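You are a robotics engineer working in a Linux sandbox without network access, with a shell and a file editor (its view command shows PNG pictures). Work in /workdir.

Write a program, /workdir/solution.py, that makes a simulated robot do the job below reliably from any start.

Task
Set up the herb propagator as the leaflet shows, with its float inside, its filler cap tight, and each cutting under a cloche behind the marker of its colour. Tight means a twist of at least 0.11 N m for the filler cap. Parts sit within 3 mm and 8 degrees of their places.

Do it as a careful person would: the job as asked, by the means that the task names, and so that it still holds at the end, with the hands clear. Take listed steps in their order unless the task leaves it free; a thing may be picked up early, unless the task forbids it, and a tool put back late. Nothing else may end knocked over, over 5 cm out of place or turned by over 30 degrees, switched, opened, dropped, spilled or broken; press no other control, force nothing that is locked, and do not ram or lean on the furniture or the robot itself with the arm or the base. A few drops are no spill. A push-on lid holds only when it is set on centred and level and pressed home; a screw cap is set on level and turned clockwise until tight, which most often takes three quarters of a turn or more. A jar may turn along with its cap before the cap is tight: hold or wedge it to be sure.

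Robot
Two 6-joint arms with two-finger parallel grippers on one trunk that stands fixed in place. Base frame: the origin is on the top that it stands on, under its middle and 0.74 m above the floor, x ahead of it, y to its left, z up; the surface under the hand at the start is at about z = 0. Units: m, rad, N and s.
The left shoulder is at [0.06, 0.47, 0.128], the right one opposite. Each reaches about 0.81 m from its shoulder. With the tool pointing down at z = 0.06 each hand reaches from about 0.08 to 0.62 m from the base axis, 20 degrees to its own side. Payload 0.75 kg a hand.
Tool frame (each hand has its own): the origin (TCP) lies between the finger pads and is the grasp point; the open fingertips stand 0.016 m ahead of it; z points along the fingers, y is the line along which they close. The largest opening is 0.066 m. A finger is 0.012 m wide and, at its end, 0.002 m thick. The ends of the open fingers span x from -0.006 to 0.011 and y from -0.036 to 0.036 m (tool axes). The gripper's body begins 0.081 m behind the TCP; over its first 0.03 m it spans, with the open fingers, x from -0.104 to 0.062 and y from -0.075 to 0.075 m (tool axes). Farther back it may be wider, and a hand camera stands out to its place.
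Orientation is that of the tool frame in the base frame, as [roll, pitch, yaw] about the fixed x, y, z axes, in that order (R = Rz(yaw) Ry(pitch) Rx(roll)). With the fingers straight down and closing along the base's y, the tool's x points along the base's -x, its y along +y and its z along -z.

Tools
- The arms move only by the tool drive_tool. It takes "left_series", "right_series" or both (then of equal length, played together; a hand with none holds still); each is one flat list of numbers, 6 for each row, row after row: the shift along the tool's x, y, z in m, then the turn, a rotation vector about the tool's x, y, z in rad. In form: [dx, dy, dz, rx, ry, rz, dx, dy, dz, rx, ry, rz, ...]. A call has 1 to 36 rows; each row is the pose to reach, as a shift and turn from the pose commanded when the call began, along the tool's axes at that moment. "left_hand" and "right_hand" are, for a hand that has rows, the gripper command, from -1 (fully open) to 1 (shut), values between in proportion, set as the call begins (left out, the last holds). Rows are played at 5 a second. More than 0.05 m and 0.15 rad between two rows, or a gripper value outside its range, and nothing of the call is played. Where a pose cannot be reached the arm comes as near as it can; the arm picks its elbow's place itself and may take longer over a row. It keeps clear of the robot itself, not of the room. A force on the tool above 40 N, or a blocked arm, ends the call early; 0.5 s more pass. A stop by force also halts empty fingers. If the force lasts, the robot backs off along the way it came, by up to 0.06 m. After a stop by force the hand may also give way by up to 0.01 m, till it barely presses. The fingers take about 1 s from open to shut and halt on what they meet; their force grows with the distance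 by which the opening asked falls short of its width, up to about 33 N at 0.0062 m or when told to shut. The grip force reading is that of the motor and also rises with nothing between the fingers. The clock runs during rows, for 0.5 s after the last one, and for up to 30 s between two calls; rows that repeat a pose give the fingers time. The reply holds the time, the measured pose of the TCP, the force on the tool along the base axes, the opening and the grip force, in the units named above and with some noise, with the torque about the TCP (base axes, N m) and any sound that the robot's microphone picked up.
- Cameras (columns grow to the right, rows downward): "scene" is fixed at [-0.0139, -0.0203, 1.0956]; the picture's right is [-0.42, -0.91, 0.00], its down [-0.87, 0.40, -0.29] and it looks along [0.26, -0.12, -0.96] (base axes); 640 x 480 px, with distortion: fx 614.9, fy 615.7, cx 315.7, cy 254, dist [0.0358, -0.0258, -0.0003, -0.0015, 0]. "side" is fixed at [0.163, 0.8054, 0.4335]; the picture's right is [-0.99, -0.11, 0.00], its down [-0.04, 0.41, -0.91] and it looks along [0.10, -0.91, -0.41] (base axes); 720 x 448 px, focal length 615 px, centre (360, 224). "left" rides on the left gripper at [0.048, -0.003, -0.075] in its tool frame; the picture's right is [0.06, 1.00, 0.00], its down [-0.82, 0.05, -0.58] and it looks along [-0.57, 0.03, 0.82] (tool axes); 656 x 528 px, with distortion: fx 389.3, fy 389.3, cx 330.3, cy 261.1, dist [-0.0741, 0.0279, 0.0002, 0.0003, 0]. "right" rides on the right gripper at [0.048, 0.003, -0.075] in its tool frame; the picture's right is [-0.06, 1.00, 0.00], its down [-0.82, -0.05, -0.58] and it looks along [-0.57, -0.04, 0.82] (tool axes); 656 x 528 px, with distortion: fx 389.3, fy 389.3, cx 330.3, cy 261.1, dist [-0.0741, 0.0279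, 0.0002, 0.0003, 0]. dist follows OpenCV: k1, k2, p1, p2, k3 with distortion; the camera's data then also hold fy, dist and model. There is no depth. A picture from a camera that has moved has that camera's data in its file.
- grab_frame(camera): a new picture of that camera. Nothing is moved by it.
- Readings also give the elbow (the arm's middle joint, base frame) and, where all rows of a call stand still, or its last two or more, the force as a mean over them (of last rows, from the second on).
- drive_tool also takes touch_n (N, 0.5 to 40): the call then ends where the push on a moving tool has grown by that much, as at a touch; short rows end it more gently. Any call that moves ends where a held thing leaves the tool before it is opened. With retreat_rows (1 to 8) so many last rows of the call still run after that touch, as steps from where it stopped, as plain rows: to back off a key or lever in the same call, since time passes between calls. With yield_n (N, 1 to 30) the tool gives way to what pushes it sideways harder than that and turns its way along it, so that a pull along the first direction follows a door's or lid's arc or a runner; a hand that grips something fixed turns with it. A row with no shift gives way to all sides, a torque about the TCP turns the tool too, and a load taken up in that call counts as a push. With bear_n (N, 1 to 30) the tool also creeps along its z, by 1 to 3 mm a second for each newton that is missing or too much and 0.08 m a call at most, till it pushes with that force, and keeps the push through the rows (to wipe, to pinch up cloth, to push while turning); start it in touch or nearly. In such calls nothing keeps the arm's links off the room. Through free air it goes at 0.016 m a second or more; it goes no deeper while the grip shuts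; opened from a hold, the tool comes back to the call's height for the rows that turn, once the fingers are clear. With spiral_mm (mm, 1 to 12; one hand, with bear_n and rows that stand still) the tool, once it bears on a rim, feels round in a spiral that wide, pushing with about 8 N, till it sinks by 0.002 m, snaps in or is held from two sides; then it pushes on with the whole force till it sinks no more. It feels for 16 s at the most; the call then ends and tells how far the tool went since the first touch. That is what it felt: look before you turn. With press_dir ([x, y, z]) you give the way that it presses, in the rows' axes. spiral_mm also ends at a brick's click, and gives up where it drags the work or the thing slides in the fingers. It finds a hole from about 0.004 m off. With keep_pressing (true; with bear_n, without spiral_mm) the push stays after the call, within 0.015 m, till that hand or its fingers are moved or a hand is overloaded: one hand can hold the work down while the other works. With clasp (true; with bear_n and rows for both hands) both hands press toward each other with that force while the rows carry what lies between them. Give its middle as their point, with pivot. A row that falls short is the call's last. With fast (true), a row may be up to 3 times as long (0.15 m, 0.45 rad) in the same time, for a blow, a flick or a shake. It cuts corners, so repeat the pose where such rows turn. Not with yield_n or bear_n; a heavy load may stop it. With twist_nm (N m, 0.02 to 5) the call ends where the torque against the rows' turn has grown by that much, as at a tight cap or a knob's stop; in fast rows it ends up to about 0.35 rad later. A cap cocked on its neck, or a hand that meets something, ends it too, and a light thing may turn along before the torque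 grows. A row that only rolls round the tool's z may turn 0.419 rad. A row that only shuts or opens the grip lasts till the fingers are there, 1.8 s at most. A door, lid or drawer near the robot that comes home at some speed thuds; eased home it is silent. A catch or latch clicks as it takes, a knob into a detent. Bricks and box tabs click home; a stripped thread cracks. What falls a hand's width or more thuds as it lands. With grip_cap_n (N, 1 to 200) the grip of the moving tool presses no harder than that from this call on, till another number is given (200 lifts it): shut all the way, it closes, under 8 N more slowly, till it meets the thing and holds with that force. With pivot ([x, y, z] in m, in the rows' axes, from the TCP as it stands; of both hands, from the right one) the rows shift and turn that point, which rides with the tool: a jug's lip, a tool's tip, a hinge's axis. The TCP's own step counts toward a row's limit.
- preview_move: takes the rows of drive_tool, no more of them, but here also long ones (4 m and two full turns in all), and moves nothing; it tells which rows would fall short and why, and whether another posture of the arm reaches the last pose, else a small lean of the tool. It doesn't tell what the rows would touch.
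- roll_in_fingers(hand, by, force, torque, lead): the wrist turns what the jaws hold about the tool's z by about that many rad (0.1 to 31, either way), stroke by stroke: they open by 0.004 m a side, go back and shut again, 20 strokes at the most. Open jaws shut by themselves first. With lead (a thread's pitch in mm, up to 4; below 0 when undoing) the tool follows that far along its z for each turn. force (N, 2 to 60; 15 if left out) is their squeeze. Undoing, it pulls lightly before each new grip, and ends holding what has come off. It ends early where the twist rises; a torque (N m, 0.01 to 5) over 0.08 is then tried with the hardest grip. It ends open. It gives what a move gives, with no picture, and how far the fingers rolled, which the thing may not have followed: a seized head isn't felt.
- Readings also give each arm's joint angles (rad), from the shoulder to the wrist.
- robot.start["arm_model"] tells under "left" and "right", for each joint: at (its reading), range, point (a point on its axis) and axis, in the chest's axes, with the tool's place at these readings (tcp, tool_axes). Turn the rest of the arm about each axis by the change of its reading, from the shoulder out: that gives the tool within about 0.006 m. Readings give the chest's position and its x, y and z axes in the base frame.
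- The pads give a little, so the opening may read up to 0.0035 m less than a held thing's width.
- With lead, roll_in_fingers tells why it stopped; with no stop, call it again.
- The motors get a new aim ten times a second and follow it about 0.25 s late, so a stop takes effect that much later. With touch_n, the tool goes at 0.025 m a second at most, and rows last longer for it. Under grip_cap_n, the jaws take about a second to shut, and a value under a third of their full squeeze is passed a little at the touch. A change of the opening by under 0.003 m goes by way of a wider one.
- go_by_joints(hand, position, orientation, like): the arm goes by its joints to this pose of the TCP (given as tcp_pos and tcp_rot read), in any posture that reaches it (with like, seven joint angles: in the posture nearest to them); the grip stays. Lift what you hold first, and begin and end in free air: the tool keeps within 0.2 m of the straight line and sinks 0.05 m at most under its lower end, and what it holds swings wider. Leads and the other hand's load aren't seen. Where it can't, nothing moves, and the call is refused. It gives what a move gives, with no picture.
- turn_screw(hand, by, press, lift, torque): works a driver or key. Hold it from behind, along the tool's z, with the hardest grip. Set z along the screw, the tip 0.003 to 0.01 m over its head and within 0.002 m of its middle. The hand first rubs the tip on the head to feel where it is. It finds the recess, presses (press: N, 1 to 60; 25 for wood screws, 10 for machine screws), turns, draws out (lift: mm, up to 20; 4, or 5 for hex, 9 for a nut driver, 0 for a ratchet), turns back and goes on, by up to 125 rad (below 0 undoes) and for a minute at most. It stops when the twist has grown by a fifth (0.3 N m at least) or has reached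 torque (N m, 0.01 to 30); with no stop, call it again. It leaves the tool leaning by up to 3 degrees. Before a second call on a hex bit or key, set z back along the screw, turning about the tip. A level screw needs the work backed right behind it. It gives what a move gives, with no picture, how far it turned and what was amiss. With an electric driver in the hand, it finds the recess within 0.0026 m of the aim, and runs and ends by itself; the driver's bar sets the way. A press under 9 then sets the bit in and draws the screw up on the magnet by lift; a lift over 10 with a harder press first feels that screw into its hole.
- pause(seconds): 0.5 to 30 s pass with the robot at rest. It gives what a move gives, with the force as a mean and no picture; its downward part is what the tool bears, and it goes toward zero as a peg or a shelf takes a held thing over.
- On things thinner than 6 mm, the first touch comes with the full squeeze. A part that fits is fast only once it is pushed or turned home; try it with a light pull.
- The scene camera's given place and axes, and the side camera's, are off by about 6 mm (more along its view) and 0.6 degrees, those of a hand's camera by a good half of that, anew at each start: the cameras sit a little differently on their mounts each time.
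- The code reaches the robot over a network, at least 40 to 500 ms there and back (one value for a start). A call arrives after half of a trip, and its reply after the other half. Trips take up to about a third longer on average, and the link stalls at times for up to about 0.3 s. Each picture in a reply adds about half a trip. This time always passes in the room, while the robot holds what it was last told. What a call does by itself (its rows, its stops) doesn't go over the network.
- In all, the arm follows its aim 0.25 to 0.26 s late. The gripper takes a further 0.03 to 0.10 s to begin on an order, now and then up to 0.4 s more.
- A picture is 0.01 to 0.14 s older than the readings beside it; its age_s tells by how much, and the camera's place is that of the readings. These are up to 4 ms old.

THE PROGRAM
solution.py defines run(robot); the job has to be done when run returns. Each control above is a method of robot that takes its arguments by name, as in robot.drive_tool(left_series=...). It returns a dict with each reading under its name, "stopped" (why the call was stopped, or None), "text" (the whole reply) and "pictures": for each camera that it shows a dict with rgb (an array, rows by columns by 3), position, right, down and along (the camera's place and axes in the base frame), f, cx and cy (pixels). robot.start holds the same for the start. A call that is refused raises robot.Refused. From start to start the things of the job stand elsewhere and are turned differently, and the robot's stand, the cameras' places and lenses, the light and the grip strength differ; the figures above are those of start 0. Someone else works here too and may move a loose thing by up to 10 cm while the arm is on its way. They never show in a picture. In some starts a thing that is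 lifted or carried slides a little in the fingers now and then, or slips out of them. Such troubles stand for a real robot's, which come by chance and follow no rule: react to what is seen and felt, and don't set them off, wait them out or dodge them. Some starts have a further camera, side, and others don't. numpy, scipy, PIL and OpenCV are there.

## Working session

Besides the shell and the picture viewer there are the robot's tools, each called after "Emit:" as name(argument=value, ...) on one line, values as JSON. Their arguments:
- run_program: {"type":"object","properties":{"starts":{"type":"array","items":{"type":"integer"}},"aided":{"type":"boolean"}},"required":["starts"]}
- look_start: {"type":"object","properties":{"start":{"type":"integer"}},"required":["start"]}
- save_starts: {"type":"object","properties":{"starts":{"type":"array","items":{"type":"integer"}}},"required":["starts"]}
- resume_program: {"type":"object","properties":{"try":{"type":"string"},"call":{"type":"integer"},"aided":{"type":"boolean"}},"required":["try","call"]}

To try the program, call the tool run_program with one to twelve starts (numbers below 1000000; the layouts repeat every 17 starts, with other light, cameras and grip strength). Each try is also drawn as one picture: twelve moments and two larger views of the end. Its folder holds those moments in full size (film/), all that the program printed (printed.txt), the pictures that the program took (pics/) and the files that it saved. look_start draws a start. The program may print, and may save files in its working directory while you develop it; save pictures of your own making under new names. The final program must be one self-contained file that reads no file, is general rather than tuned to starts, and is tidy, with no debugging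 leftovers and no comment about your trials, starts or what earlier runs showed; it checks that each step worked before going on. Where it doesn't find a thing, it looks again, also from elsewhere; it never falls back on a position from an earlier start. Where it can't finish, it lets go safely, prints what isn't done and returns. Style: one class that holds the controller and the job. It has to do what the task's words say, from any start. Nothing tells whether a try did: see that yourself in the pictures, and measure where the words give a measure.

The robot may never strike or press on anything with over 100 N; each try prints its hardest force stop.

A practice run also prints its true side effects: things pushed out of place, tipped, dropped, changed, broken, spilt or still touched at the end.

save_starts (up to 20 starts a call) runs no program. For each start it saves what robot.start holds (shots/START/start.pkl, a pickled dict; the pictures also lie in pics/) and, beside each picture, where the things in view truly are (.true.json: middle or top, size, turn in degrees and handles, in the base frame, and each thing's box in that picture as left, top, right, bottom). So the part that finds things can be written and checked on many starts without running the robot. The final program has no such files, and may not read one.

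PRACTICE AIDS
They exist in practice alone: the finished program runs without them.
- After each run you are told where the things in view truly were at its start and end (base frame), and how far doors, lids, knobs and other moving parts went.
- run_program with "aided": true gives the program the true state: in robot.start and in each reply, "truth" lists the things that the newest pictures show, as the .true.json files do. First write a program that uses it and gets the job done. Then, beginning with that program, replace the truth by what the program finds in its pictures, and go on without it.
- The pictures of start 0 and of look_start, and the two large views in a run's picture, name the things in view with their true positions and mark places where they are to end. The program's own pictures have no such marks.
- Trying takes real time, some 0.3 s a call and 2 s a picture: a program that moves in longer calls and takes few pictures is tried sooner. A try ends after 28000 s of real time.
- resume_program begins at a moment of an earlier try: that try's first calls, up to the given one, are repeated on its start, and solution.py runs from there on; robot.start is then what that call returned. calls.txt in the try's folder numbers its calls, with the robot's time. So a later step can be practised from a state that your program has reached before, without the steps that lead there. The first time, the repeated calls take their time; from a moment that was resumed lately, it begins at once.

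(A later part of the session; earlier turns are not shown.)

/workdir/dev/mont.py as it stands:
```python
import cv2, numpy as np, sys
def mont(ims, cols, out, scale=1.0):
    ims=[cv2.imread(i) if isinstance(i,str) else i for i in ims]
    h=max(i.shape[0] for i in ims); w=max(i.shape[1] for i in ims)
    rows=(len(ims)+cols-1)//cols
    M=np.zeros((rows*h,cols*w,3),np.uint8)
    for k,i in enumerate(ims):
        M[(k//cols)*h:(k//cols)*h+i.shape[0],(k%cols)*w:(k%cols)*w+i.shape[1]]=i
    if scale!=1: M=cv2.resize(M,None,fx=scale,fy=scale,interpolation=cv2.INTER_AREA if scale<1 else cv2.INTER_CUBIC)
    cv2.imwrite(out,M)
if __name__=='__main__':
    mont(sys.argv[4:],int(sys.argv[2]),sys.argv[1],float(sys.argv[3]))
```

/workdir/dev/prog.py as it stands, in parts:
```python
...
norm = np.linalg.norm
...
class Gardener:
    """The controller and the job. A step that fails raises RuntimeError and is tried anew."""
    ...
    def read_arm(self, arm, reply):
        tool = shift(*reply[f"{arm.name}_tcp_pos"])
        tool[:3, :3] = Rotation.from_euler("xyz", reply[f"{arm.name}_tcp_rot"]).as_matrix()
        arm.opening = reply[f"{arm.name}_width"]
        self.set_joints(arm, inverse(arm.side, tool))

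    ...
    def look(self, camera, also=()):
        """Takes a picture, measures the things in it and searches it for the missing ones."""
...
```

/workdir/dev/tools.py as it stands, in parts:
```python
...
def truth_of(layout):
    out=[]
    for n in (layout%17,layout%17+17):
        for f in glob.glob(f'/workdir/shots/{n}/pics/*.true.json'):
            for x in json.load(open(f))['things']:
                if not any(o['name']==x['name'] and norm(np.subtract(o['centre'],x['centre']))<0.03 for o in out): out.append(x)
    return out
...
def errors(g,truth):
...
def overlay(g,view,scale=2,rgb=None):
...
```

View /workdir/tmp/o.png

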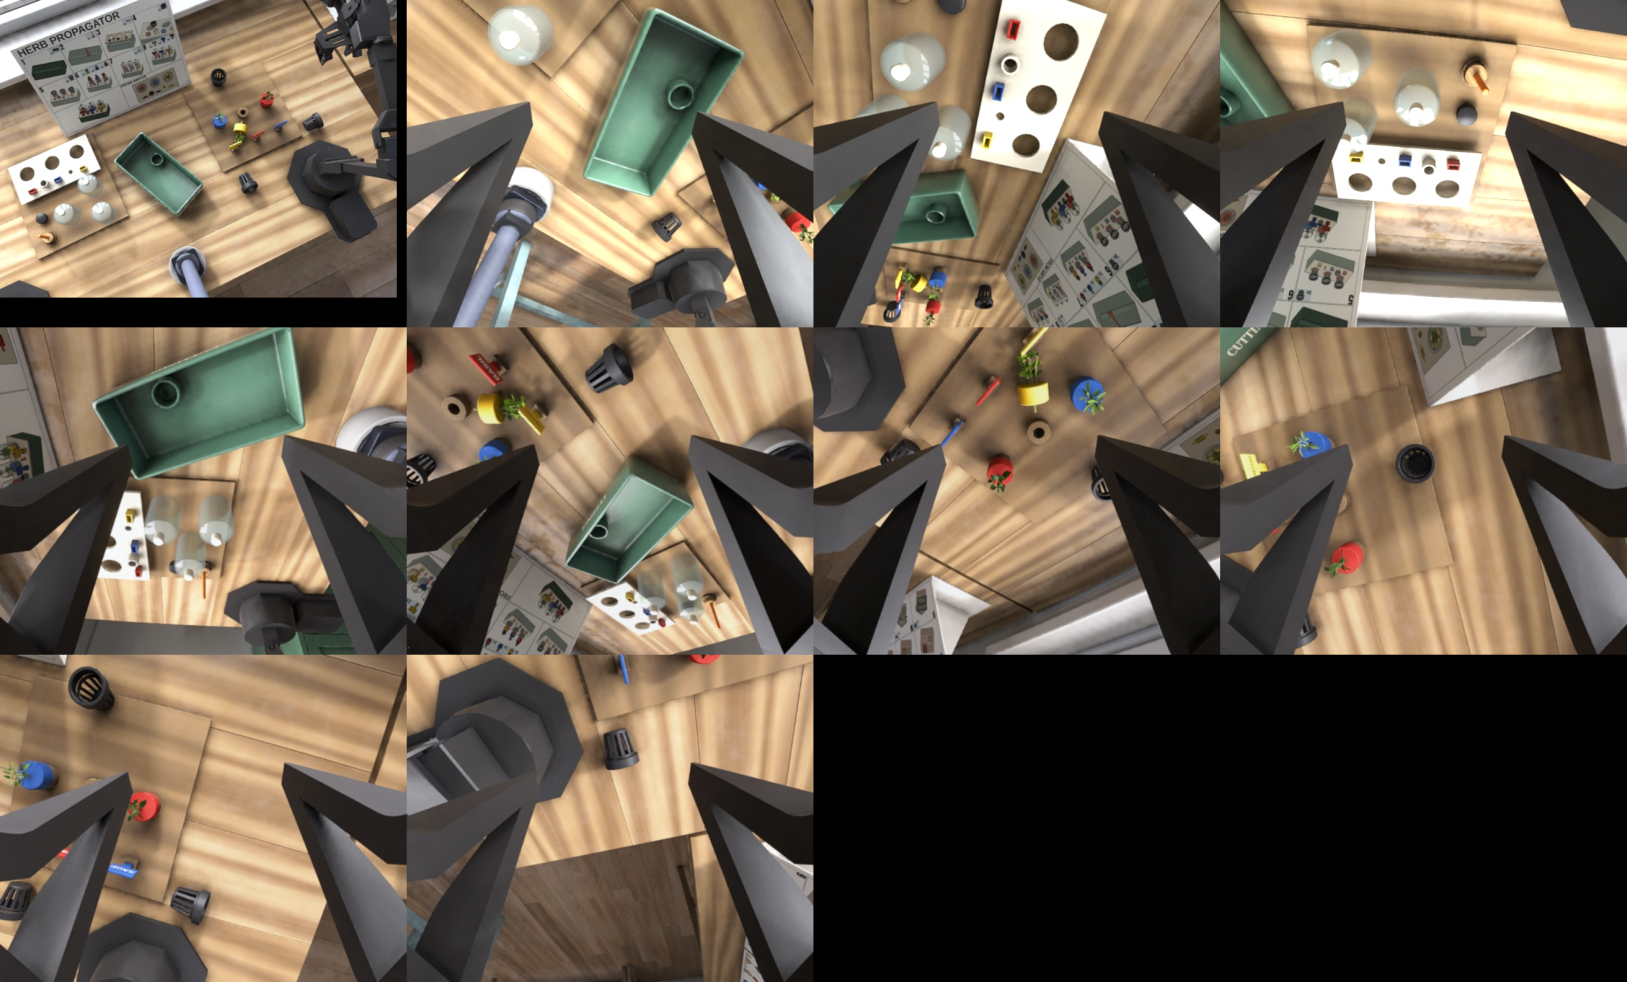

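Emit:
run_program(starts=[1,2,3,5,7,8,10,11,12,13,15,16], aided=true)

```text
start 1: the program ran to its end; ended at 44 s after 23 calls; force stops 0; side effects: none; picture: runs/010_start1/film.png
truly, at the start (base frame, m): stoneware trough middle [0.205, -0.01, 0.031], turned 10.0 degrees; level float middle [0.162, 0.342, 0.048], turned -86.0 degrees; pot deck middle [0.342, 0.268, 0.034], turned -86.0 degrees; net pot middle [0.511, -0.354, 0.024], turned -77.0 degrees; basil cutting middle [0.263, -0.347, 0.047], turned -96.0 degrees; basil marker middle [0.182, -0.258, 0.034], turned -96.0 degrees; cloche middle [0.197, 0.271, 0.051], turned -86.0 degrees; net pot middle [0.224, -0.467, 0.024], turned -137.0 degrees; sage cutting middle [0.28, -0.188, 0.047], turned -96.0 degrees; sage marker middle [0.174, -0.333, 0.034], turned -96.0 degrees; cloche middle [0.163, 0.176, 0.051], turned -86.0 degrees; net pot middle [0.418, -0.479, 0.024], turned -137.0 degrees; oregano cutting middle [0.271, -0.267, 0.047], turned -96.0 degrees; oregano marker middle [0.19, -0.184, 0.034], turned -96.0 degrees; cloche middle [0.25, 0.187, 0.051], turned -86.0 degrees; filler cap middle [0.222, 0.346, 0.016], turned -86.0 degrees
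truly, at the end (base frame, m): stoneware trough middle [0.205, -0.01, 0.031], turned 10.0 degrees; level float middle [0.162, 0.342, 0.048], turned -86.0 degrees; pot deck middle [0.342, 0.268, 0.034], turned -86.0 degrees; net pot middle [0.511, -0.354, 0.024], turned -77.0 degrees; basil cutting middle [0.263, -0.347, 0.047], turned -96.0 degrees; basil marker middle [0.182, -0.258, 0.034], turned -96.0 degrees; cloche middle [0.197, 0.271, 0.051], turned -86.0 degrees; net pot middle [0.224, -0.467, 0.024], turned -137.0 degrees; sage cutting middle [0.28, -0.188, 0.047], turned -96.0 degrees; sage marker middle [0.174, -0.333, 0.034], turned -96.0 degrees; cloche middle [0.163, 0.176, 0.051], turned -86.0 degrees; net pot middle [0.418, -0.479, 0.024], turned -137.0 degrees; oregano cutting middle [0.271, -0.267, 0.047], turned -96.0 degrees; oregano marker middle [0.19, -0.184, 0.034], turned -96.0 degrees; cloche middle [0.25, 0.187, 0.051], turned -86.0 degrees; filler cap middle [0.222, 0.346, 0.016], turned -86.0 degrees

start 2: the program ran to its end; ended at 40 s after 23 calls; force stops 0; side effects: none; picture: runs/010_start2/film.png
truly, at the start (base frame, m): stoneware trough middle [0.293, 0.148, 0.031], turned -10.0 degrees; level float middle [0.235, 0.466, 0.048], turned -90.0 degrees; pot deck middle [0.43, 0.469, 0.029], turned 91.0 degrees; net pot middle [0.1, -0.154, 0.024], turned 139.0 degrees; basil cutting middle [0.327, -0.254, 0.047], turned -92.0 degrees; basil marker middle [0.24, -0.171, 0.034], turned -92.0 degrees; cloche middle [0.265, 0.394, 0.051], turned -90.0 degrees; net pot middle [0.549, -0.243, 0.024], turned 22.0 degrees; sage cutting middle [0.332, -0.095, 0.047], turned -92.0 degrees; sage marker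 middle [0.237, -0.246, 0.034], turned -92.0 degrees; cloche middle [0.226, 0.301, 0.051], turned -90.0 degrees; net pot middle [0.144, -0.05, 0.021], turned -132.0 degrees; oregano cutting middle [0.31, -0.18, 0.047], turned -68.0 degrees; oregano marker middle [0.242, -0.096, 0.034], turned -92.0 degrees; cloche middle [0.314, 0.307, 0.051], turned -90.0 degrees; filler cap middle [0.295, 0.467, 0.016], turned -90.0 degrees
truly, at the end (base frame, m): stoneware trough middle [0.293, 0.148, 0.031], turned -10.0 degrees; level float middle [0.235, 0.466, 0.048], turned -90.0 degrees; pot deck middle [0.43, 0.469, 0.029], turned 91.0 degrees; net pot middle [0.1, -0.154, 0.024], turned 139.0 degrees; basil cutting middle [0.327, -0.254, 0.047], turned -92.0 degrees; basil marker middle [0.24, -0.171, 0.034], turned -92.0 degrees; cloche middle [0.265, 0.394, 0.051], turned -90.0 degrees; net pot middle [0.549, -0.243, 0.024], turned 22.0 degrees; sage cutting middle [0.332, -0.095, 0.047], turned -92.0 degrees; sage marker middle [0.237, -0.246, 0.034], turned -92.0 degrees; cloche middle [0.226, 0.301, 0.051], turned -90.0 degrees; net pot middle [0.144, -0.05, 0.021], turned -132.0 degrees; oregano cutting middle [0.31, -0.18, 0.047], turned -68.0 degrees; oregano marker middle [0.242, -0.096, 0.034], turned -92.0 degrees; cloche middle [0.314, 0.307, 0.051], turned -90.0 degrees; filler cap middle [0.295, 0.467, 0.016], turned -90.0 degrees

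start 3: the program ran to its end; ended at 41 s after 23 calls; force stops 0; side effects: none; picture: runs/010_start3/film.png
truly, at the start (base frame, m): stoneware trough middle [0.332, -0.052, 0.031], turned -93.0 degrees; level float middle [0.222, 0.317, 0.048], turned -90.0 degrees; pot deck middle [0.4, 0.353, 0.027], turned -77.0 degrees; net pot middle [0.529, -0.396, 0.024], turned -123.0 degrees; basil cutting middle [0.308, -0.415, 0.047], turned -90.0 degrees; basil marker middle [0.218, -0.335, 0.034], turned -90.0 degrees; cloche middle [0.252, 0.244, 0.051], turned -90.0 degrees; net pot middle [0.192, -0.112, 0.024], turned 124.0 degrees; sage cutting middle [0.308, -0.255, 0.047], turned -90.0 degrees; sage marker middle [0.218, -0.41, 0.034], turned -90.0 degrees; cloche middle [0.212, 0.152, 0.051], turned -90.0 degrees; net pot middle [0.427, -0.527, 0.021], turned -5.0 degrees; oregano cutting middle [0.308, -0.335, 0.047], turned -90.0 degrees; oregano marker middle [0.218, -0.26, 0.034], turned -90.0 degrees; cloche middle [0.3, 0.158, 0.051], turned -90.0 degrees; filler cap middle [0.282, 0.317, 0.016], turned -90.0 degrees
truly, at the end (base frame, m): stoneware trough middle [0.332, -0.052, 0.031], turned -93.0 degrees; level float middle [0.222, 0.317, 0.048], turned -90.0 degrees; pot deck middle [0.4, 0.353, 0.027], turned -77.0 degrees; net pot middle [0.529, -0.396, 0.024], turned -123.0 degrees; basil cutting middle [0.308, -0.415, 0.047], turned -90.0 degrees; basil marker middle [0.218, -0.335, 0.034], turned -90.0 degrees; cloche middle [0.252, 0.244, 0.051], turned -90.0 degrees; net pot middle [0.192, -0.112, 0.024], turned 124.0 degrees; sage cutting middle [0.308, -0.255, 0.047], turned -90.0 degrees; sage marker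 middle [0.218, -0.41, 0.034], turned -90.0 degrees; cloche middle [0.212, 0.152, 0.051], turned -90.0 degrees; net pot middle [0.427, -0.527, 0.021], turned -5.0 degrees; oregano cutting middle [0.308, -0.335, 0.047], turned -90.0 degrees; oregano marker middle [0.218, -0.26, 0.034], turned -90.0 degrees; cloche middle [0.3, 0.158, 0.051], turned -90.0 degrees; filler cap middle [0.282, 0.317, 0.016], turned -90.0 degrees

start 5: the program ran to its end; ended at 44 s after 23 calls; force stops 0; side effects: none; picture: runs/010_start5/film.png
truly, at the start (base frame, m): stoneware trough middle [0.199, 0.042, 0.031], turned 47.0 degrees; level float middle [0.229, 0.407, 0.048], turned -89.0 degrees; pot deck middle [0.406, 0.326, 0.034], turned -89.0 degrees; net pot middle [0.534, -0.386, 0.021], turned -135.0 degrees; basil cutting middle [0.335, -0.32, 0.047], turned -90.0 degrees; basil marker middle [0.245, -0.24, 0.034], turned -90.0 degrees; cloche middle [0.276, 0.332, 0.051], turned -108.0 degrees; net pot middle [0.114, -0.189, 0.024], turned 43.0 degrees; sage cutting middle [0.335, -0.16, 0.047], turned -90.0 degrees; sage marker middle [0.245, -0.315, 0.034], turned -90.0 degrees; cloche middle [0.222, 0.242, 0.051], turned -89.0 degrees; net pot middle [0.527, -0.282, 0.021], turned 50.0 degrees; oregano cutting middle [0.266, -0.257, 0.026], turned -43.0 degrees; oregano marker middle [0.245, -0.165, 0.034], turned -90.0 degrees; cloche middle [0.31, 0.249, 0.051], turned -89.0 degrees; filler cap middle [0.289, 0.408, 0.016], turned -89.0 degrees
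truly, at the end (base frame, m): stoneware trough middle [0.199, 0.042, 0.031], turned 47.0 degrees; level float middle [0.229, 0.407, 0.048], turned -89.0 degrees; pot deck middle [0.406, 0.326, 0.034], turned -89.0 degrees; net pot middle [0.534, -0.386, 0.021], turned -135.0 degrees; basil cutting middle [0.335, -0.32, 0.047], turned -90.0 degrees; basil marker middle [0.245, -0.24, 0.034], turned -90.0 degrees; cloche middle [0.276, 0.332, 0.051], turned -108.0 degrees; net pot middle [0.114, -0.189, 0.024], turned 43.0 degrees; sage cutting middle [0.335, -0.16, 0.047], turned -90.0 degrees; sage marker middle [0.245, -0.315, 0.034], turned -90.0 degrees; cloche middle [0.222, 0.242, 0.051], turned -89.0 degrees; net pot middle [0.527, -0.282, 0.021], turned 50.0 degrees; oregano cutting middle [0.266, -0.257, 0.026], turned -43.0 degrees; oregano marker middle [0.245, -0.165, 0.034], turned -90.0 degrees; cloche middle [0.31, 0.249, 0.051], turned -89.0 degrees; filler cap middle [0.289, 0.408, 0.016], turned -89.0 degrees

start 7: the program ran to its end; ended at 44 s after 23 calls; force stops 0; side effects: none; picture: runs/010_start7/film.png
truly, at the start (base frame, m): stoneware trough middle [0.23, -0.011, 0.031], turned 80.0 degrees; level float middle [0.231, 0.358, 0.048], turned -91.0 degrees; pot deck middle [0.444, 0.363, 0.027], turned -1.0 degrees; net pot middle [0.44, -0.483, 0.021], turned -179.0 degrees; basil cutting middle [0.335, -0.37, 0.047], turned -90.0 degrees; basil marker middle [0.245, -0.29, 0.034], turned -90.0 degrees; cloche middle [0.261, 0.285, 0.051], turned -91.0 degrees; net pot middle [0.495, -0.303, 0.024], turned -16.0 degrees; sage cutting middle [0.335, -0.21, 0.047], turned -90.0 degrees; sage marker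 middle [0.245, -0.365, 0.034], turned -90.0 degrees; cloche middle [0.22, 0.193, 0.051], turned -91.0 degrees; net pot middle [0.403, -0.103, 0.024], turned 105.0 degrees; oregano cutting middle [0.335, -0.29, 0.047], turned -90.0 degrees; oregano marker middle [0.245, -0.215, 0.034], turned -90.0 degrees; cloche middle [0.308, 0.197, 0.051], turned -91.0 degrees; filler cap middle [0.291, 0.358, 0.016], turned -91.0 degrees
truly, at the end (base frame, m): stoneware trough middle [0.23, -0.011, 0.031], turned 80.0 degrees; level float middle [0.231, 0.358, 0.048], turned -91.0 degrees; pot deck middle [0.444, 0.363, 0.027], turned -1.0 degrees; net pot middle [0.44, -0.483, 0.021], turned -179.0 degrees; basil cutting middle [0.335, -0.37, 0.047], turned -90.0 degrees; basil marker middle [0.245, -0.29, 0.034], turned -90.0 degrees; cloche middle [0.261, 0.285, 0.051], turned -91.0 degrees; net pot middle [0.495, -0.303, 0.024], turned -16.0 degrees; sage cutting middle [0.335, -0.21, 0.047], turned -90.0 degrees; sage marker middle [0.245, -0.365, 0.034], turned -90.0 degrees; cloche middle [0.22, 0.193, 0.051], turned -91.0 degrees; net pot middle [0.403, -0.103, 0.024], turned 105.0 degrees; oregano cutting middle [0.335, -0.29, 0.047], turned -90.0 degrees; oregano marker middle [0.245, -0.215, 0.034], turned -90.0 degrees; cloche middle [0.308, 0.197, 0.051], turned -91.0 degrees; filler cap middle [0.291, 0.358, 0.016], turned -91.0 degrees

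start 8: the program ran to its end; ended at 39 s after 23 calls; force stops 0; side effects: none; picture: runs/010_start8/film.png
truly, at the start (base frame, m): stoneware trough middle [0.286, 0.008, 0.031], turned -92.0 degrees; level float middle [0.185, 0.365, 0.048], turned -90.0 degrees; pot deck middle [0.36, 0.28, 0.034], turned -90.0 degrees; net pot middle [0.275, -0.508, 0.024], turned -53.0 degrees; basil cutting middle [0.367, -0.304, 0.026], turned -116.0 degrees; basil marker middle [0.195, -0.29, 0.034], turned -90.0 degrees; cloche middle [0.215, 0.292, 0.051], turned -90.0 degrees; net pot middle [0.177, -0.035, 0.024], turned 7.0 degrees; sage cutting middle [0.285, -0.21, 0.047], turned -90.0 degrees; sage marker middle [0.195, -0.365, 0.034], turned -90.0 degrees; cloche middle [0.175, 0.2, 0.051], turned -90.0 degrees; net pot middle [0.511, -0.294, 0.024], turned -68.0 degrees; oregano cutting middle [0.285, -0.289, 0.047], turned -89.0 degrees; oregano marker middle [0.195, -0.215, 0.034], turned -90.0 degrees; cloche middle [0.263, 0.205, 0.051], turned -90.0 degrees; filler cap middle [0.245, 0.365, 0.016], turned -90.0 degrees
truly, at the end (base frame, m): stoneware trough middle [0.286, 0.008, 0.031], turned -92.0 degrees; level float middle [0.185, 0.365, 0.048], turned -90.0 degrees; pot deck middle [0.36, 0.28, 0.034], turned -90.0 degrees; net pot middle [0.275, -0.508, 0.024], turned -53.0 degrees; basil cutting middle [0.367, -0.304, 0.026], turned -116.0 degrees; basil marker middle [0.195, -0.29, 0.034], turned -90.0 degrees; cloche middle [0.215, 0.292, 0.051], turned -90.0 degrees; net pot middle [0.177, -0.035, 0.024], turned 7.0 degrees; sage cutting middle [0.285, -0.21, 0.047], turned -90.0 degrees; sage marker middle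 [0.195, -0.365, 0.034], turned -90.0 degrees; cloche middle [0.175, 0.2, 0.051], turned -90.0 degrees; net pot middle [0.511, -0.294, 0.024], turned -68.0 degrees; oregano cutting middle [0.285, -0.289, 0.047], turned -89.0 degrees; oregano marker middle [0.195, -0.215, 0.034], turned -90.0 degrees; cloche middle [0.263, 0.205, 0.051], turned -90.0 degrees; filler cap middle [0.245, 0.365, 0.016], turned -90.0 degrees

start 10: the program ran to its end; ended at 41 s after 23 calls; force stops 0; side effects: none; picture: runs/010_start10/film.png
truly, at the start (base frame, m): stoneware trough middle [0.276, 0.022, 0.031], turned 177.0 degrees; level float middle [0.163, 0.347, 0.048], turned -84.0 degrees; pot deck middle [0.346, 0.28, 0.034], turned -84.0 degrees; net pot middle [0.2, -0.096, 0.024], turned 99.0 degrees; basil cutting middle [0.285, -0.37, 0.047], turned -90.0 degrees; basil marker middle [0.195, -0.29, 0.034], turned -90.0 degrees; cloche middle [0.2, 0.277, 0.051], turned -84.0 degrees; net pot middle [0.366, -0.101, 0.024], turned -42.0 degrees; sage cutting middle [0.285, -0.21, 0.047], turned -90.0 degrees; sage marker middle [0.195, -0.365, 0.034], turned -90.0 degrees; cloche middle [0.17, 0.182, 0.051], turned -84.0 degrees; net pot middle [0.088, -0.308, 0.021], turned -105.0 degrees; oregano cutting middle [0.285, -0.29, 0.047], turned -90.0 degrees; oregano marker middle [0.195, -0.215, 0.034], turned -90.0 degrees; cloche middle [0.257, 0.195, 0.051], turned -84.0 degrees; filler cap middle [0.223, 0.353, 0.016], turned -84.0 degrees
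truly, at the end (base frame, m): stoneware trough middle [0.276, 0.022, 0.031], turned 177.0 degrees; level float middle [0.163, 0.347, 0.048], turned -84.0 degrees; pot deck middle [0.346, 0.28, 0.034], turned -84.0 degrees; net pot middle [0.2, -0.096, 0.024], turned 99.0 degrees; basil cutting middle [0.285, -0.37, 0.047], turned -90.0 degrees; basil marker middle [0.195, -0.29, 0.034], turned -90.0 degrees; cloche middle [0.2, 0.277, 0.051], turned -84.0 degrees; net pot middle [0.366, -0.101, 0.024], turned -42.0 degrees; sage cutting middle [0.285, -0.21, 0.047], turned -90.0 degrees; sage marker middle [0.195, -0.365, 0.034], turned -90.0 degrees; cloche middle [0.17, 0.182, 0.051], turned -84.0 degrees; net pot middle [0.088, -0.308, 0.021], turned -105.0 degrees; oregano cutting middle [0.285, -0.29, 0.047], turned -90.0 degrees; oregano marker middle [0.195, -0.215, 0.034], turned -90.0 degrees; cloche middle [0.257, 0.195, 0.051], turned -84.0 degrees; filler cap middle [0.223, 0.353, 0.016], turned -84.0 degrees

start 11: the program ran to its end; ended at 42 s after 23 calls; force stops 0; side effects: none; picture: runs/010_start11/film.png
truly, at the start (base frame, m): stoneware trough middle [0.32, 0.04, 0.031], turned -84.0 degrees; level float middle [0.173, 0.414, 0.048], turned -86.0 degrees; pot deck middle [0.353, 0.339, 0.034], turned -86.0 degrees; net pot middle [0.093, -0.244, 0.021], turned 96.0 degrees; basil cutting middle [0.285, -0.32, 0.047], turned -90.0 degrees; basil marker middle [0.195, -0.24, 0.034], turned -90.0 degrees; cloche middle [0.189, 0.337, 0.051], turned 8.0 degrees; net pot middle [0.145, -0.036, 0.024], turned 139.0 degrees; sage cutting middle [0.285, -0.16, 0.047], turned -90.0 degrees; sage marker middle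 [0.195, -0.315, 0.034], turned -90.0 degrees; cloche middle [0.173, 0.248, 0.051], turned -86.0 degrees; net pot middle [0.277, -0.429, 0.021], turned -34.0 degrees; oregano cutting middle [0.285, -0.24, 0.047], turned -90.0 degrees; oregano marker middle [0.195, -0.165, 0.034], turned -90.0 degrees; cloche middle [0.261, 0.259, 0.051], turned -86.0 degrees; filler cap middle [0.233, 0.417, 0.016], turned -86.0 degrees
truly, at the end (base frame, m): stoneware trough middle [0.32, 0.04, 0.031], turned -84.0 degrees; level float middle [0.173, 0.414, 0.048], turned -86.0 degrees; pot deck middle [0.353, 0.339, 0.034], turned -86.0 degrees; net pot middle [0.093, -0.244, 0.021], turned 96.0 degrees; basil cutting middle [0.285, -0.32, 0.047], turned -90.0 degrees; basil marker middle [0.195, -0.24, 0.034], turned -90.0 degrees; cloche middle [0.189, 0.337, 0.051], turned 8.0 degrees; net pot middle [0.145, -0.036, 0.024], turned 139.0 degrees; sage cutting middle [0.285, -0.16, 0.047], turned -90.0 degrees; sage marker middle [0.195, -0.315, 0.034], turned -90.0 degrees; cloche middle [0.173, 0.248, 0.051], turned -86.0 degrees; net pot middle [0.277, -0.429, 0.021], turned -34.0 degrees; oregano cutting middle [0.285, -0.24, 0.047], turned -90.0 degrees; oregano marker middle [0.195, -0.165, 0.034], turned -90.0 degrees; cloche middle [0.261, 0.259, 0.051], turned -86.0 degrees; filler cap middle [0.233, 0.417, 0.016], turned -86.0 degrees

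start 12: the program ran to its end; ended at 41 s after 23 calls; force stops 0; side effects: none; picture: runs/010_start12/film.png
truly, at the start (base frame, m): stoneware trough middle [0.257, -0.004, 0.031], turned -91.0 degrees; level float middle [0.235, 0.365, 0.048], turned -90.0 degrees; pot deck middle [0.41, 0.28, 0.034], turned -90.0 degrees; net pot middle [0.139, -0.239, 0.021], turned -49.0 degrees; basil cutting middle [0.335, -0.37, 0.047], turned -91.0 degrees; cloche middle [0.265, 0.292, 0.051], turned -90.0 degrees; net pot middle [0.093, -0.327, 0.024], turned -14.0 degrees; sage cutting middle [0.335, -0.21, 0.047], turned -90.0 degrees; sage marker middle [0.245, -0.365, 0.034], turned -90.0 degrees; cloche middle [0.225, 0.2, 0.051], turned -90.0 degrees; net pot middle [0.436, 0.068, 0.024], turned 20.0 degrees; oregano cutting middle [0.369, -0.348, 0.026], turned 35.0 degrees; oregano marker middle [0.245, -0.215, 0.034], turned -90.0 degrees; cloche middle [0.313, 0.205, 0.051], turned -90.0 degrees; filler cap middle [0.295, 0.365, 0.016], turned -90.0 degrees; parts board middle [0.335, -0.29, 0.012], turned -90.0 degrees
truly, at the end (base frame, m): stoneware trough middle [0.257, -0.004, 0.031], turned -91.0 degrees; level float middle [0.235, 0.365, 0.048], turned -90.0 degrees; pot deck middle [0.41, 0.28, 0.034], turned -90.0 degrees; net pot middle [0.139, -0.239, 0.021], turned -49.0 degrees; basil cutting middle [0.335, -0.37, 0.047], turned -91.0 degrees; basil marker middle [0.245, -0.29, 0.034], turned -90.0 degrees; cloche middle [0.265, 0.292, 0.051], turned -90.0 degrees; net pot middle [0.093, -0.327, 0.024], turned -14.0 degrees; sage cutting middle [0.335, -0.21, 0.047], turned -90.0 degrees; sage marker middle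 [0.245, -0.365, 0.034], turned -90.0 degrees; cloche middle [0.225, 0.2, 0.051], turned -90.0 degrees; net pot middle [0.436, 0.068, 0.024], turned 20.0 degrees; oregano cutting middle [0.369, -0.348, 0.026], turned 35.0 degrees; oregano marker middle [0.245, -0.215, 0.034], turned -90.0 degrees; cloche middle [0.313, 0.205, 0.051], turned -90.0 degrees; filler cap middle [0.295, 0.365, 0.016], turned -90.0 degrees

start 13: the program ran to its end; ended at 44 s after 23 calls; force stops 0; side effects: none; picture: runs/010_start13/film.png
truly, at the start (base frame, m): stoneware trough middle [0.217, 0.078, 0.031], turned 167.0 degrees; level float middle [0.235, 0.415, 0.048], turned -90.0 degrees; pot deck middle [0.41, 0.33, 0.034], turned -90.0 degrees; net pot middle [0.395, -0.415, 0.024], turned 101.0 degrees; basil cutting middle [0.335, -0.32, 0.047], turned -90.0 degrees; basil marker middle [0.245, -0.24, 0.034], turned -90.0 degrees; cloche middle [0.265, 0.342, 0.051], turned -90.0 degrees; net pot middle [0.441, -0.044, 0.021], turned -141.0 degrees; sage cutting middle [0.335, -0.16, 0.047], turned -90.0 degrees; sage marker middle [0.245, -0.315, 0.034], turned -90.0 degrees; cloche middle [0.225, 0.25, 0.051], turned -90.0 degrees; net pot middle [0.486, -0.418, 0.021], turned 15.0 degrees; oregano cutting middle [0.335, -0.239, 0.047], turned -90.0 degrees; oregano marker middle [0.245, -0.165, 0.034], turned -90.0 degrees; cloche middle [0.313, 0.255, 0.051], turned -90.0 degrees; filler cap middle [0.295, 0.415, 0.016], turned -90.0 degrees
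truly, at the end (base frame, m): stoneware trough middle [0.217, 0.078, 0.031], turned 167.0 degrees; level float middle [0.235, 0.415, 0.048], turned -90.0 degrees; pot deck middle [0.41, 0.33, 0.034], turned -90.0 degrees; net pot middle [0.395, -0.415, 0.024], turned 101.0 degrees; basil cutting middle [0.335, -0.32, 0.047], turned -90.0 degrees; basil marker middle [0.245, -0.24, 0.034], turned -90.0 degrees; cloche middle [0.265, 0.342, 0.051], turned -90.0 degrees; net pot middle [0.441, -0.044, 0.021], turned -141.0 degrees; sage cutting middle [0.335, -0.16, 0.047], turned -90.0 degrees; sage marker middle [0.245, -0.315, 0.034], turned -90.0 degrees; cloche middle [0.225, 0.25, 0.051], turned -90.0 degrees; net pot middle [0.486, -0.418, 0.021], turned 15.0 degrees; oregano cutting middle [0.335, -0.239, 0.047], turned -90.0 degrees; oregano marker middle [0.245, -0.165, 0.034], turned -90.0 degrees; cloche middle [0.313, 0.255, 0.051], turned -90.0 degrees; filler cap middle [0.295, 0.415, 0.016], turned -90.0 degrees

start 15: the program ran to its end; ended at 40 s after 23 calls; force stops 0; side effects: none; picture: runs/010_start15/film.png
truly, at the start (base frame, m): stoneware trough middle [0.26, -0.007, 0.031], turned 117.0 degrees; level float middle [0.227, 0.368, 0.048], turned -91.0 degrees; pot deck middle [0.401, 0.281, 0.034], turned -91.0 degrees; net pot middle [0.117, -0.297, 0.024], turned 83.0 degrees; basil cutting middle [0.341, -0.463, 0.018], turned 135.0 degrees; basil marker middle [0.245, -0.29, 0.034], turned -90.0 degrees; cloche middle [0.256, 0.295, 0.051], turned -91.0 degrees; net pot middle [0.14, -0.189, 0.021], turned 100.0 degrees; sage cutting middle [0.335, -0.21, 0.047], turned -90.0 degrees; sage marker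 middle [0.245, -0.365, 0.034], turned -90.0 degrees; cloche middle [0.215, 0.203, 0.051], turned -91.0 degrees; net pot middle [0.506, -0.312, 0.024], turned -52.0 degrees; oregano cutting middle [0.335, -0.289, 0.047], turned -90.0 degrees; oregano marker middle [0.245, -0.215, 0.034], turned -90.0 degrees; cloche middle [0.303, 0.207, 0.051], turned -91.0 degrees; filler cap middle [0.287, 0.368, 0.016], turned -91.0 degrees
truly, at the end (base frame, m): stoneware trough middle [0.26, -0.007, 0.031], turned 117.0 degrees; level float middle [0.227, 0.368, 0.048], turned -91.0 degrees; pot deck middle [0.401, 0.281, 0.034], turned -91.0 degrees; net pot middle [0.117, -0.297, 0.024], turned 83.0 degrees; basil cutting middle [0.341, -0.463, 0.018], turned 135.0 degrees; basil marker middle [0.245, -0.29, 0.034], turned -90.0 degrees; cloche middle [0.256, 0.295, 0.051], turned -91.0 degrees; net pot middle [0.14, -0.189, 0.021], turned 100.0 degrees; sage cutting middle [0.335, -0.21, 0.047], turned -90.0 degrees; sage marker middle [0.245, -0.365, 0.034], turned -90.0 degrees; cloche middle [0.215, 0.203, 0.051], turned -91.0 degrees; net pot middle [0.506, -0.312, 0.024], turned -52.0 degrees; oregano cutting middle [0.335, -0.289, 0.047], turned -90.0 degrees; oregano marker middle [0.245, -0.215, 0.034], turned -90.0 degrees; cloche middle [0.303, 0.207, 0.051], turned -91.0 degrees; filler cap middle [0.287, 0.368, 0.016], turned -91.0 degrees

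start 16: the program ran to its end; ended at 41 s after 23 calls; force stops 0; side effects: none; picture: runs/010_start16/film.png
truly, at the start (base frame, m): stoneware trough middle [0.265, 0.021, 0.031], turned -165.0 degrees; level float middle [0.23, 0.411, 0.048], turned -91.0 degrees; pot deck middle [0.404, 0.322, 0.034], turned -91.0 degrees; net pot middle [0.448, -0.156, 0.032], turned 98.0 degrees; basil cutting middle [0.335, -0.32, 0.047], turned -90.0 degrees; basil marker middle [0.245, -0.24, 0.034], turned -90.0 degrees; cloche middle [0.259, 0.337, 0.051], turned -91.0 degrees; net pot middle [0.142, -0.287, 0.021], turned -94.0 degrees; sage cutting middle [0.335, -0.16, 0.047], turned -90.0 degrees; sage marker middle [0.245, -0.315, 0.034], turned -90.0 degrees; cloche middle [0.217, 0.246, 0.051], turned -91.0 degrees; net pot middle [0.534, -0.238, 0.021], turned 46.0 degrees; oregano cutting middle [0.335, -0.239, 0.047], turned -90.0 degrees; oregano marker middle [0.245, -0.165, 0.034], turned -90.0 degrees; cloche middle [0.305, 0.249, 0.051], turned -91.0 degrees; filler cap middle [0.29, 0.41, 0.016], turned -91.0 degrees
truly, at the end (base frame, m): stoneware trough middle [0.265, 0.021, 0.031], turned -165.0 degrees; level float middle [0.23, 0.411, 0.048], turned -91.0 degrees; pot deck middle [0.404, 0.322, 0.034], turned -91.0 degrees; net pot middle [0.448, -0.156, 0.032], turned 98.0 degrees; basil cutting middle [0.335, -0.32, 0.047], turned -90.0 degrees; basil marker middle [0.245, -0.24, 0.034], turned -90.0 degrees; cloche middle [0.259, 0.337, 0.051], turned -91.0 degrees; net pot middle [0.142, -0.287, 0.021], turned -94.0 degrees; sage cutting middle [0.335, -0.16, 0.047], turned -90.0 degrees; sage marker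 middle [0.245, -0.315, 0.034], turned -90.0 degrees; cloche middle [0.217, 0.246, 0.051], turned -91.0 degrees; net pot middle [0.534, -0.238, 0.021], turned 46.0 degrees; oregano cutting middle [0.335, -0.239, 0.047], turned -90.0 degrees; oregano marker middle [0.245, -0.165, 0.034], turned -90.0 degrees; cloche middle [0.305, 0.249, 0.051], turned -91.0 degrees; filler cap middle [0.29, 0.41, 0.016], turned -91.0 degrees
```

```bash
cd /workdir && cat >> dev/tools.py <<'E'
def load_log(run):
    run=run if run.startswith('/') else f'/workdir/runs/{run}'
    L=pickle.load(open(run+'/log.pkl','rb'))
    files=[f for f in sorted(glob.glob(run+'/pics/*.png'),key=lambda f:int(f.split('/')[-1].split('_')[0])) if not f.split('/')[-1].startswith('000_')]
    k=0
    for e in L:
        for c,p in e['r']['pictures'].items():
            if e['name']=='start': p['file']=f'{run}/pics/000_{c}.png'
            else: p['file']=files[k] if k<len(files) else None; k+=1
    return L
def with_rgb(r):
    return {**r,'pictures':{c:{**p,'rgb':cv2.imread(p['file'])[:,:,::-1]} for c,p in r['pictures'].items()}}
class Replay:
    def __init__(s,run): s.L=load_log(run); s.start=with_rgb(s.L[0]['r'])
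    def grab_frame(s,camera): return with_rgb(s.cur['r'])
    def frames(s,g):
        for e in s.L[1:]:
            if e['name']=='grab_frame':
                s.cur=e; c=e['kw']['camera']
                yield g.scene if c=='scene' else g.arms[c=='right'].camera
            elif 'left_tcp_pos' in e['r']:
                for a in g.arms: g.read_arm(a,e['r'])
SURVEYS=['009_start0']+[f'010_start{n}' for n in (1,2,3,5,7,8,10,11,12,13,15,16)]
E
cat > dev/t_scene.py <<'E'
from tools import *
ims=[]
for run in SURVEYS:
    n=int(run.split('start')[1]); r=Replay(run); g=Gardener(r); t0=time.time()
    v=g.look(next(r.frames(g))); er=errors(g,truth_of(n))
    bad=[f"{g.things[i].name}:{(e[0]*1000).round().astype(int)},{e[1]:.0f},{'' if g.things[i].round else round(e[2])}" for i,e in er.items() if norm(e[0])>0.03 or abs(e[1])>25 or (g.things[i].kind in('deck','trough') and abs(e[2])>5)]
    print(n,f'{time.time()-t0:.1f}s','missing',[t.name for t in g.things if not t.found],'BAD',bad)
    ims.append(overlay(g,v,1))
mont(ims[:12],3,'/workdir/tmp/o.png')
E
cd dev && python3 t_scene.py
```

```text
0 4.7s missing ['leaflet', 'cloche', 'cloche'] BAD ['red cutting:[ 16 -19 -13],35,', 'yellow cutting:[ 28 -22  -5],8,', 'cap:[ -1 -13   3],90,']
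1 4.4s missing ['leaflet'] BAD ['blue cutting:[  1 -13 -13],37,', 'cap:[ 278 -515    3],90,']
2 4.5s missing [] BAD ['pot:[-8 -7  4],180,']
3 3.5s missing ['leaflet', 'blue marker'] BAD ['red cutting:[  4 -11 -13],38,', 'yellow cutting:[  3 -11 -13],38,', 'pot:[ 5 -4  4],180,']
5 4.2s missing ['leaflet', 'yellow cutting', 'cloche'] BAD ['pot:[ 16 -12   4],180,', 'cap:[ 10 -11   3],90,']
7 4.7s missing ['leaflet', 'blue marker'] BAD ['cap:[ 251 -501    3],90,']
8 4.5s missing ['leaflet', 'trough'] BAD ['cap:[ 1 -1  3],90,']
10 4.5s missing ['leaflet', 'blue marker', 'cloche'] BAD ['float:[  2   9 -32],99,', 'yellow cutting:[ 19   2 -13],37,', 'pot:[9 2 4],180,', 'cap:[-4 -2  3],90,']
11 4.4s missing ['leaflet', 'trough', 'blue marker', 'cloche'] BAD ['blue cutting:[ -1  -9 -13],36,', 'pot:[-6 -6  4],180,', 'cap:[ 256 -508    3],90,']
12 3.9s missing ['cloche'] BAD ['red cutting:[-11  -7 -13],38,', 'yellow cutting:[-2  5  8],-64,', 'pot:[-6  5  4],180,', 'pot:[-10  -4   4],180,']
13 4.2s missing ['leaflet', 'cloche', 'cloche'] BAD ['blue cutting:[  4  -3 -13],37,', 'cap:[-7 -4  3],90,']
15 4.3s missing ['leaflet', 'blue marker'] BAD []
16 3.6s missing ['leaflet'] BAD ['red cutting:[ -8  -1 -13],38,', 'blue cutting:[ -8   5 -13],38,', 'pot:[-4  5 -4],180,']
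```

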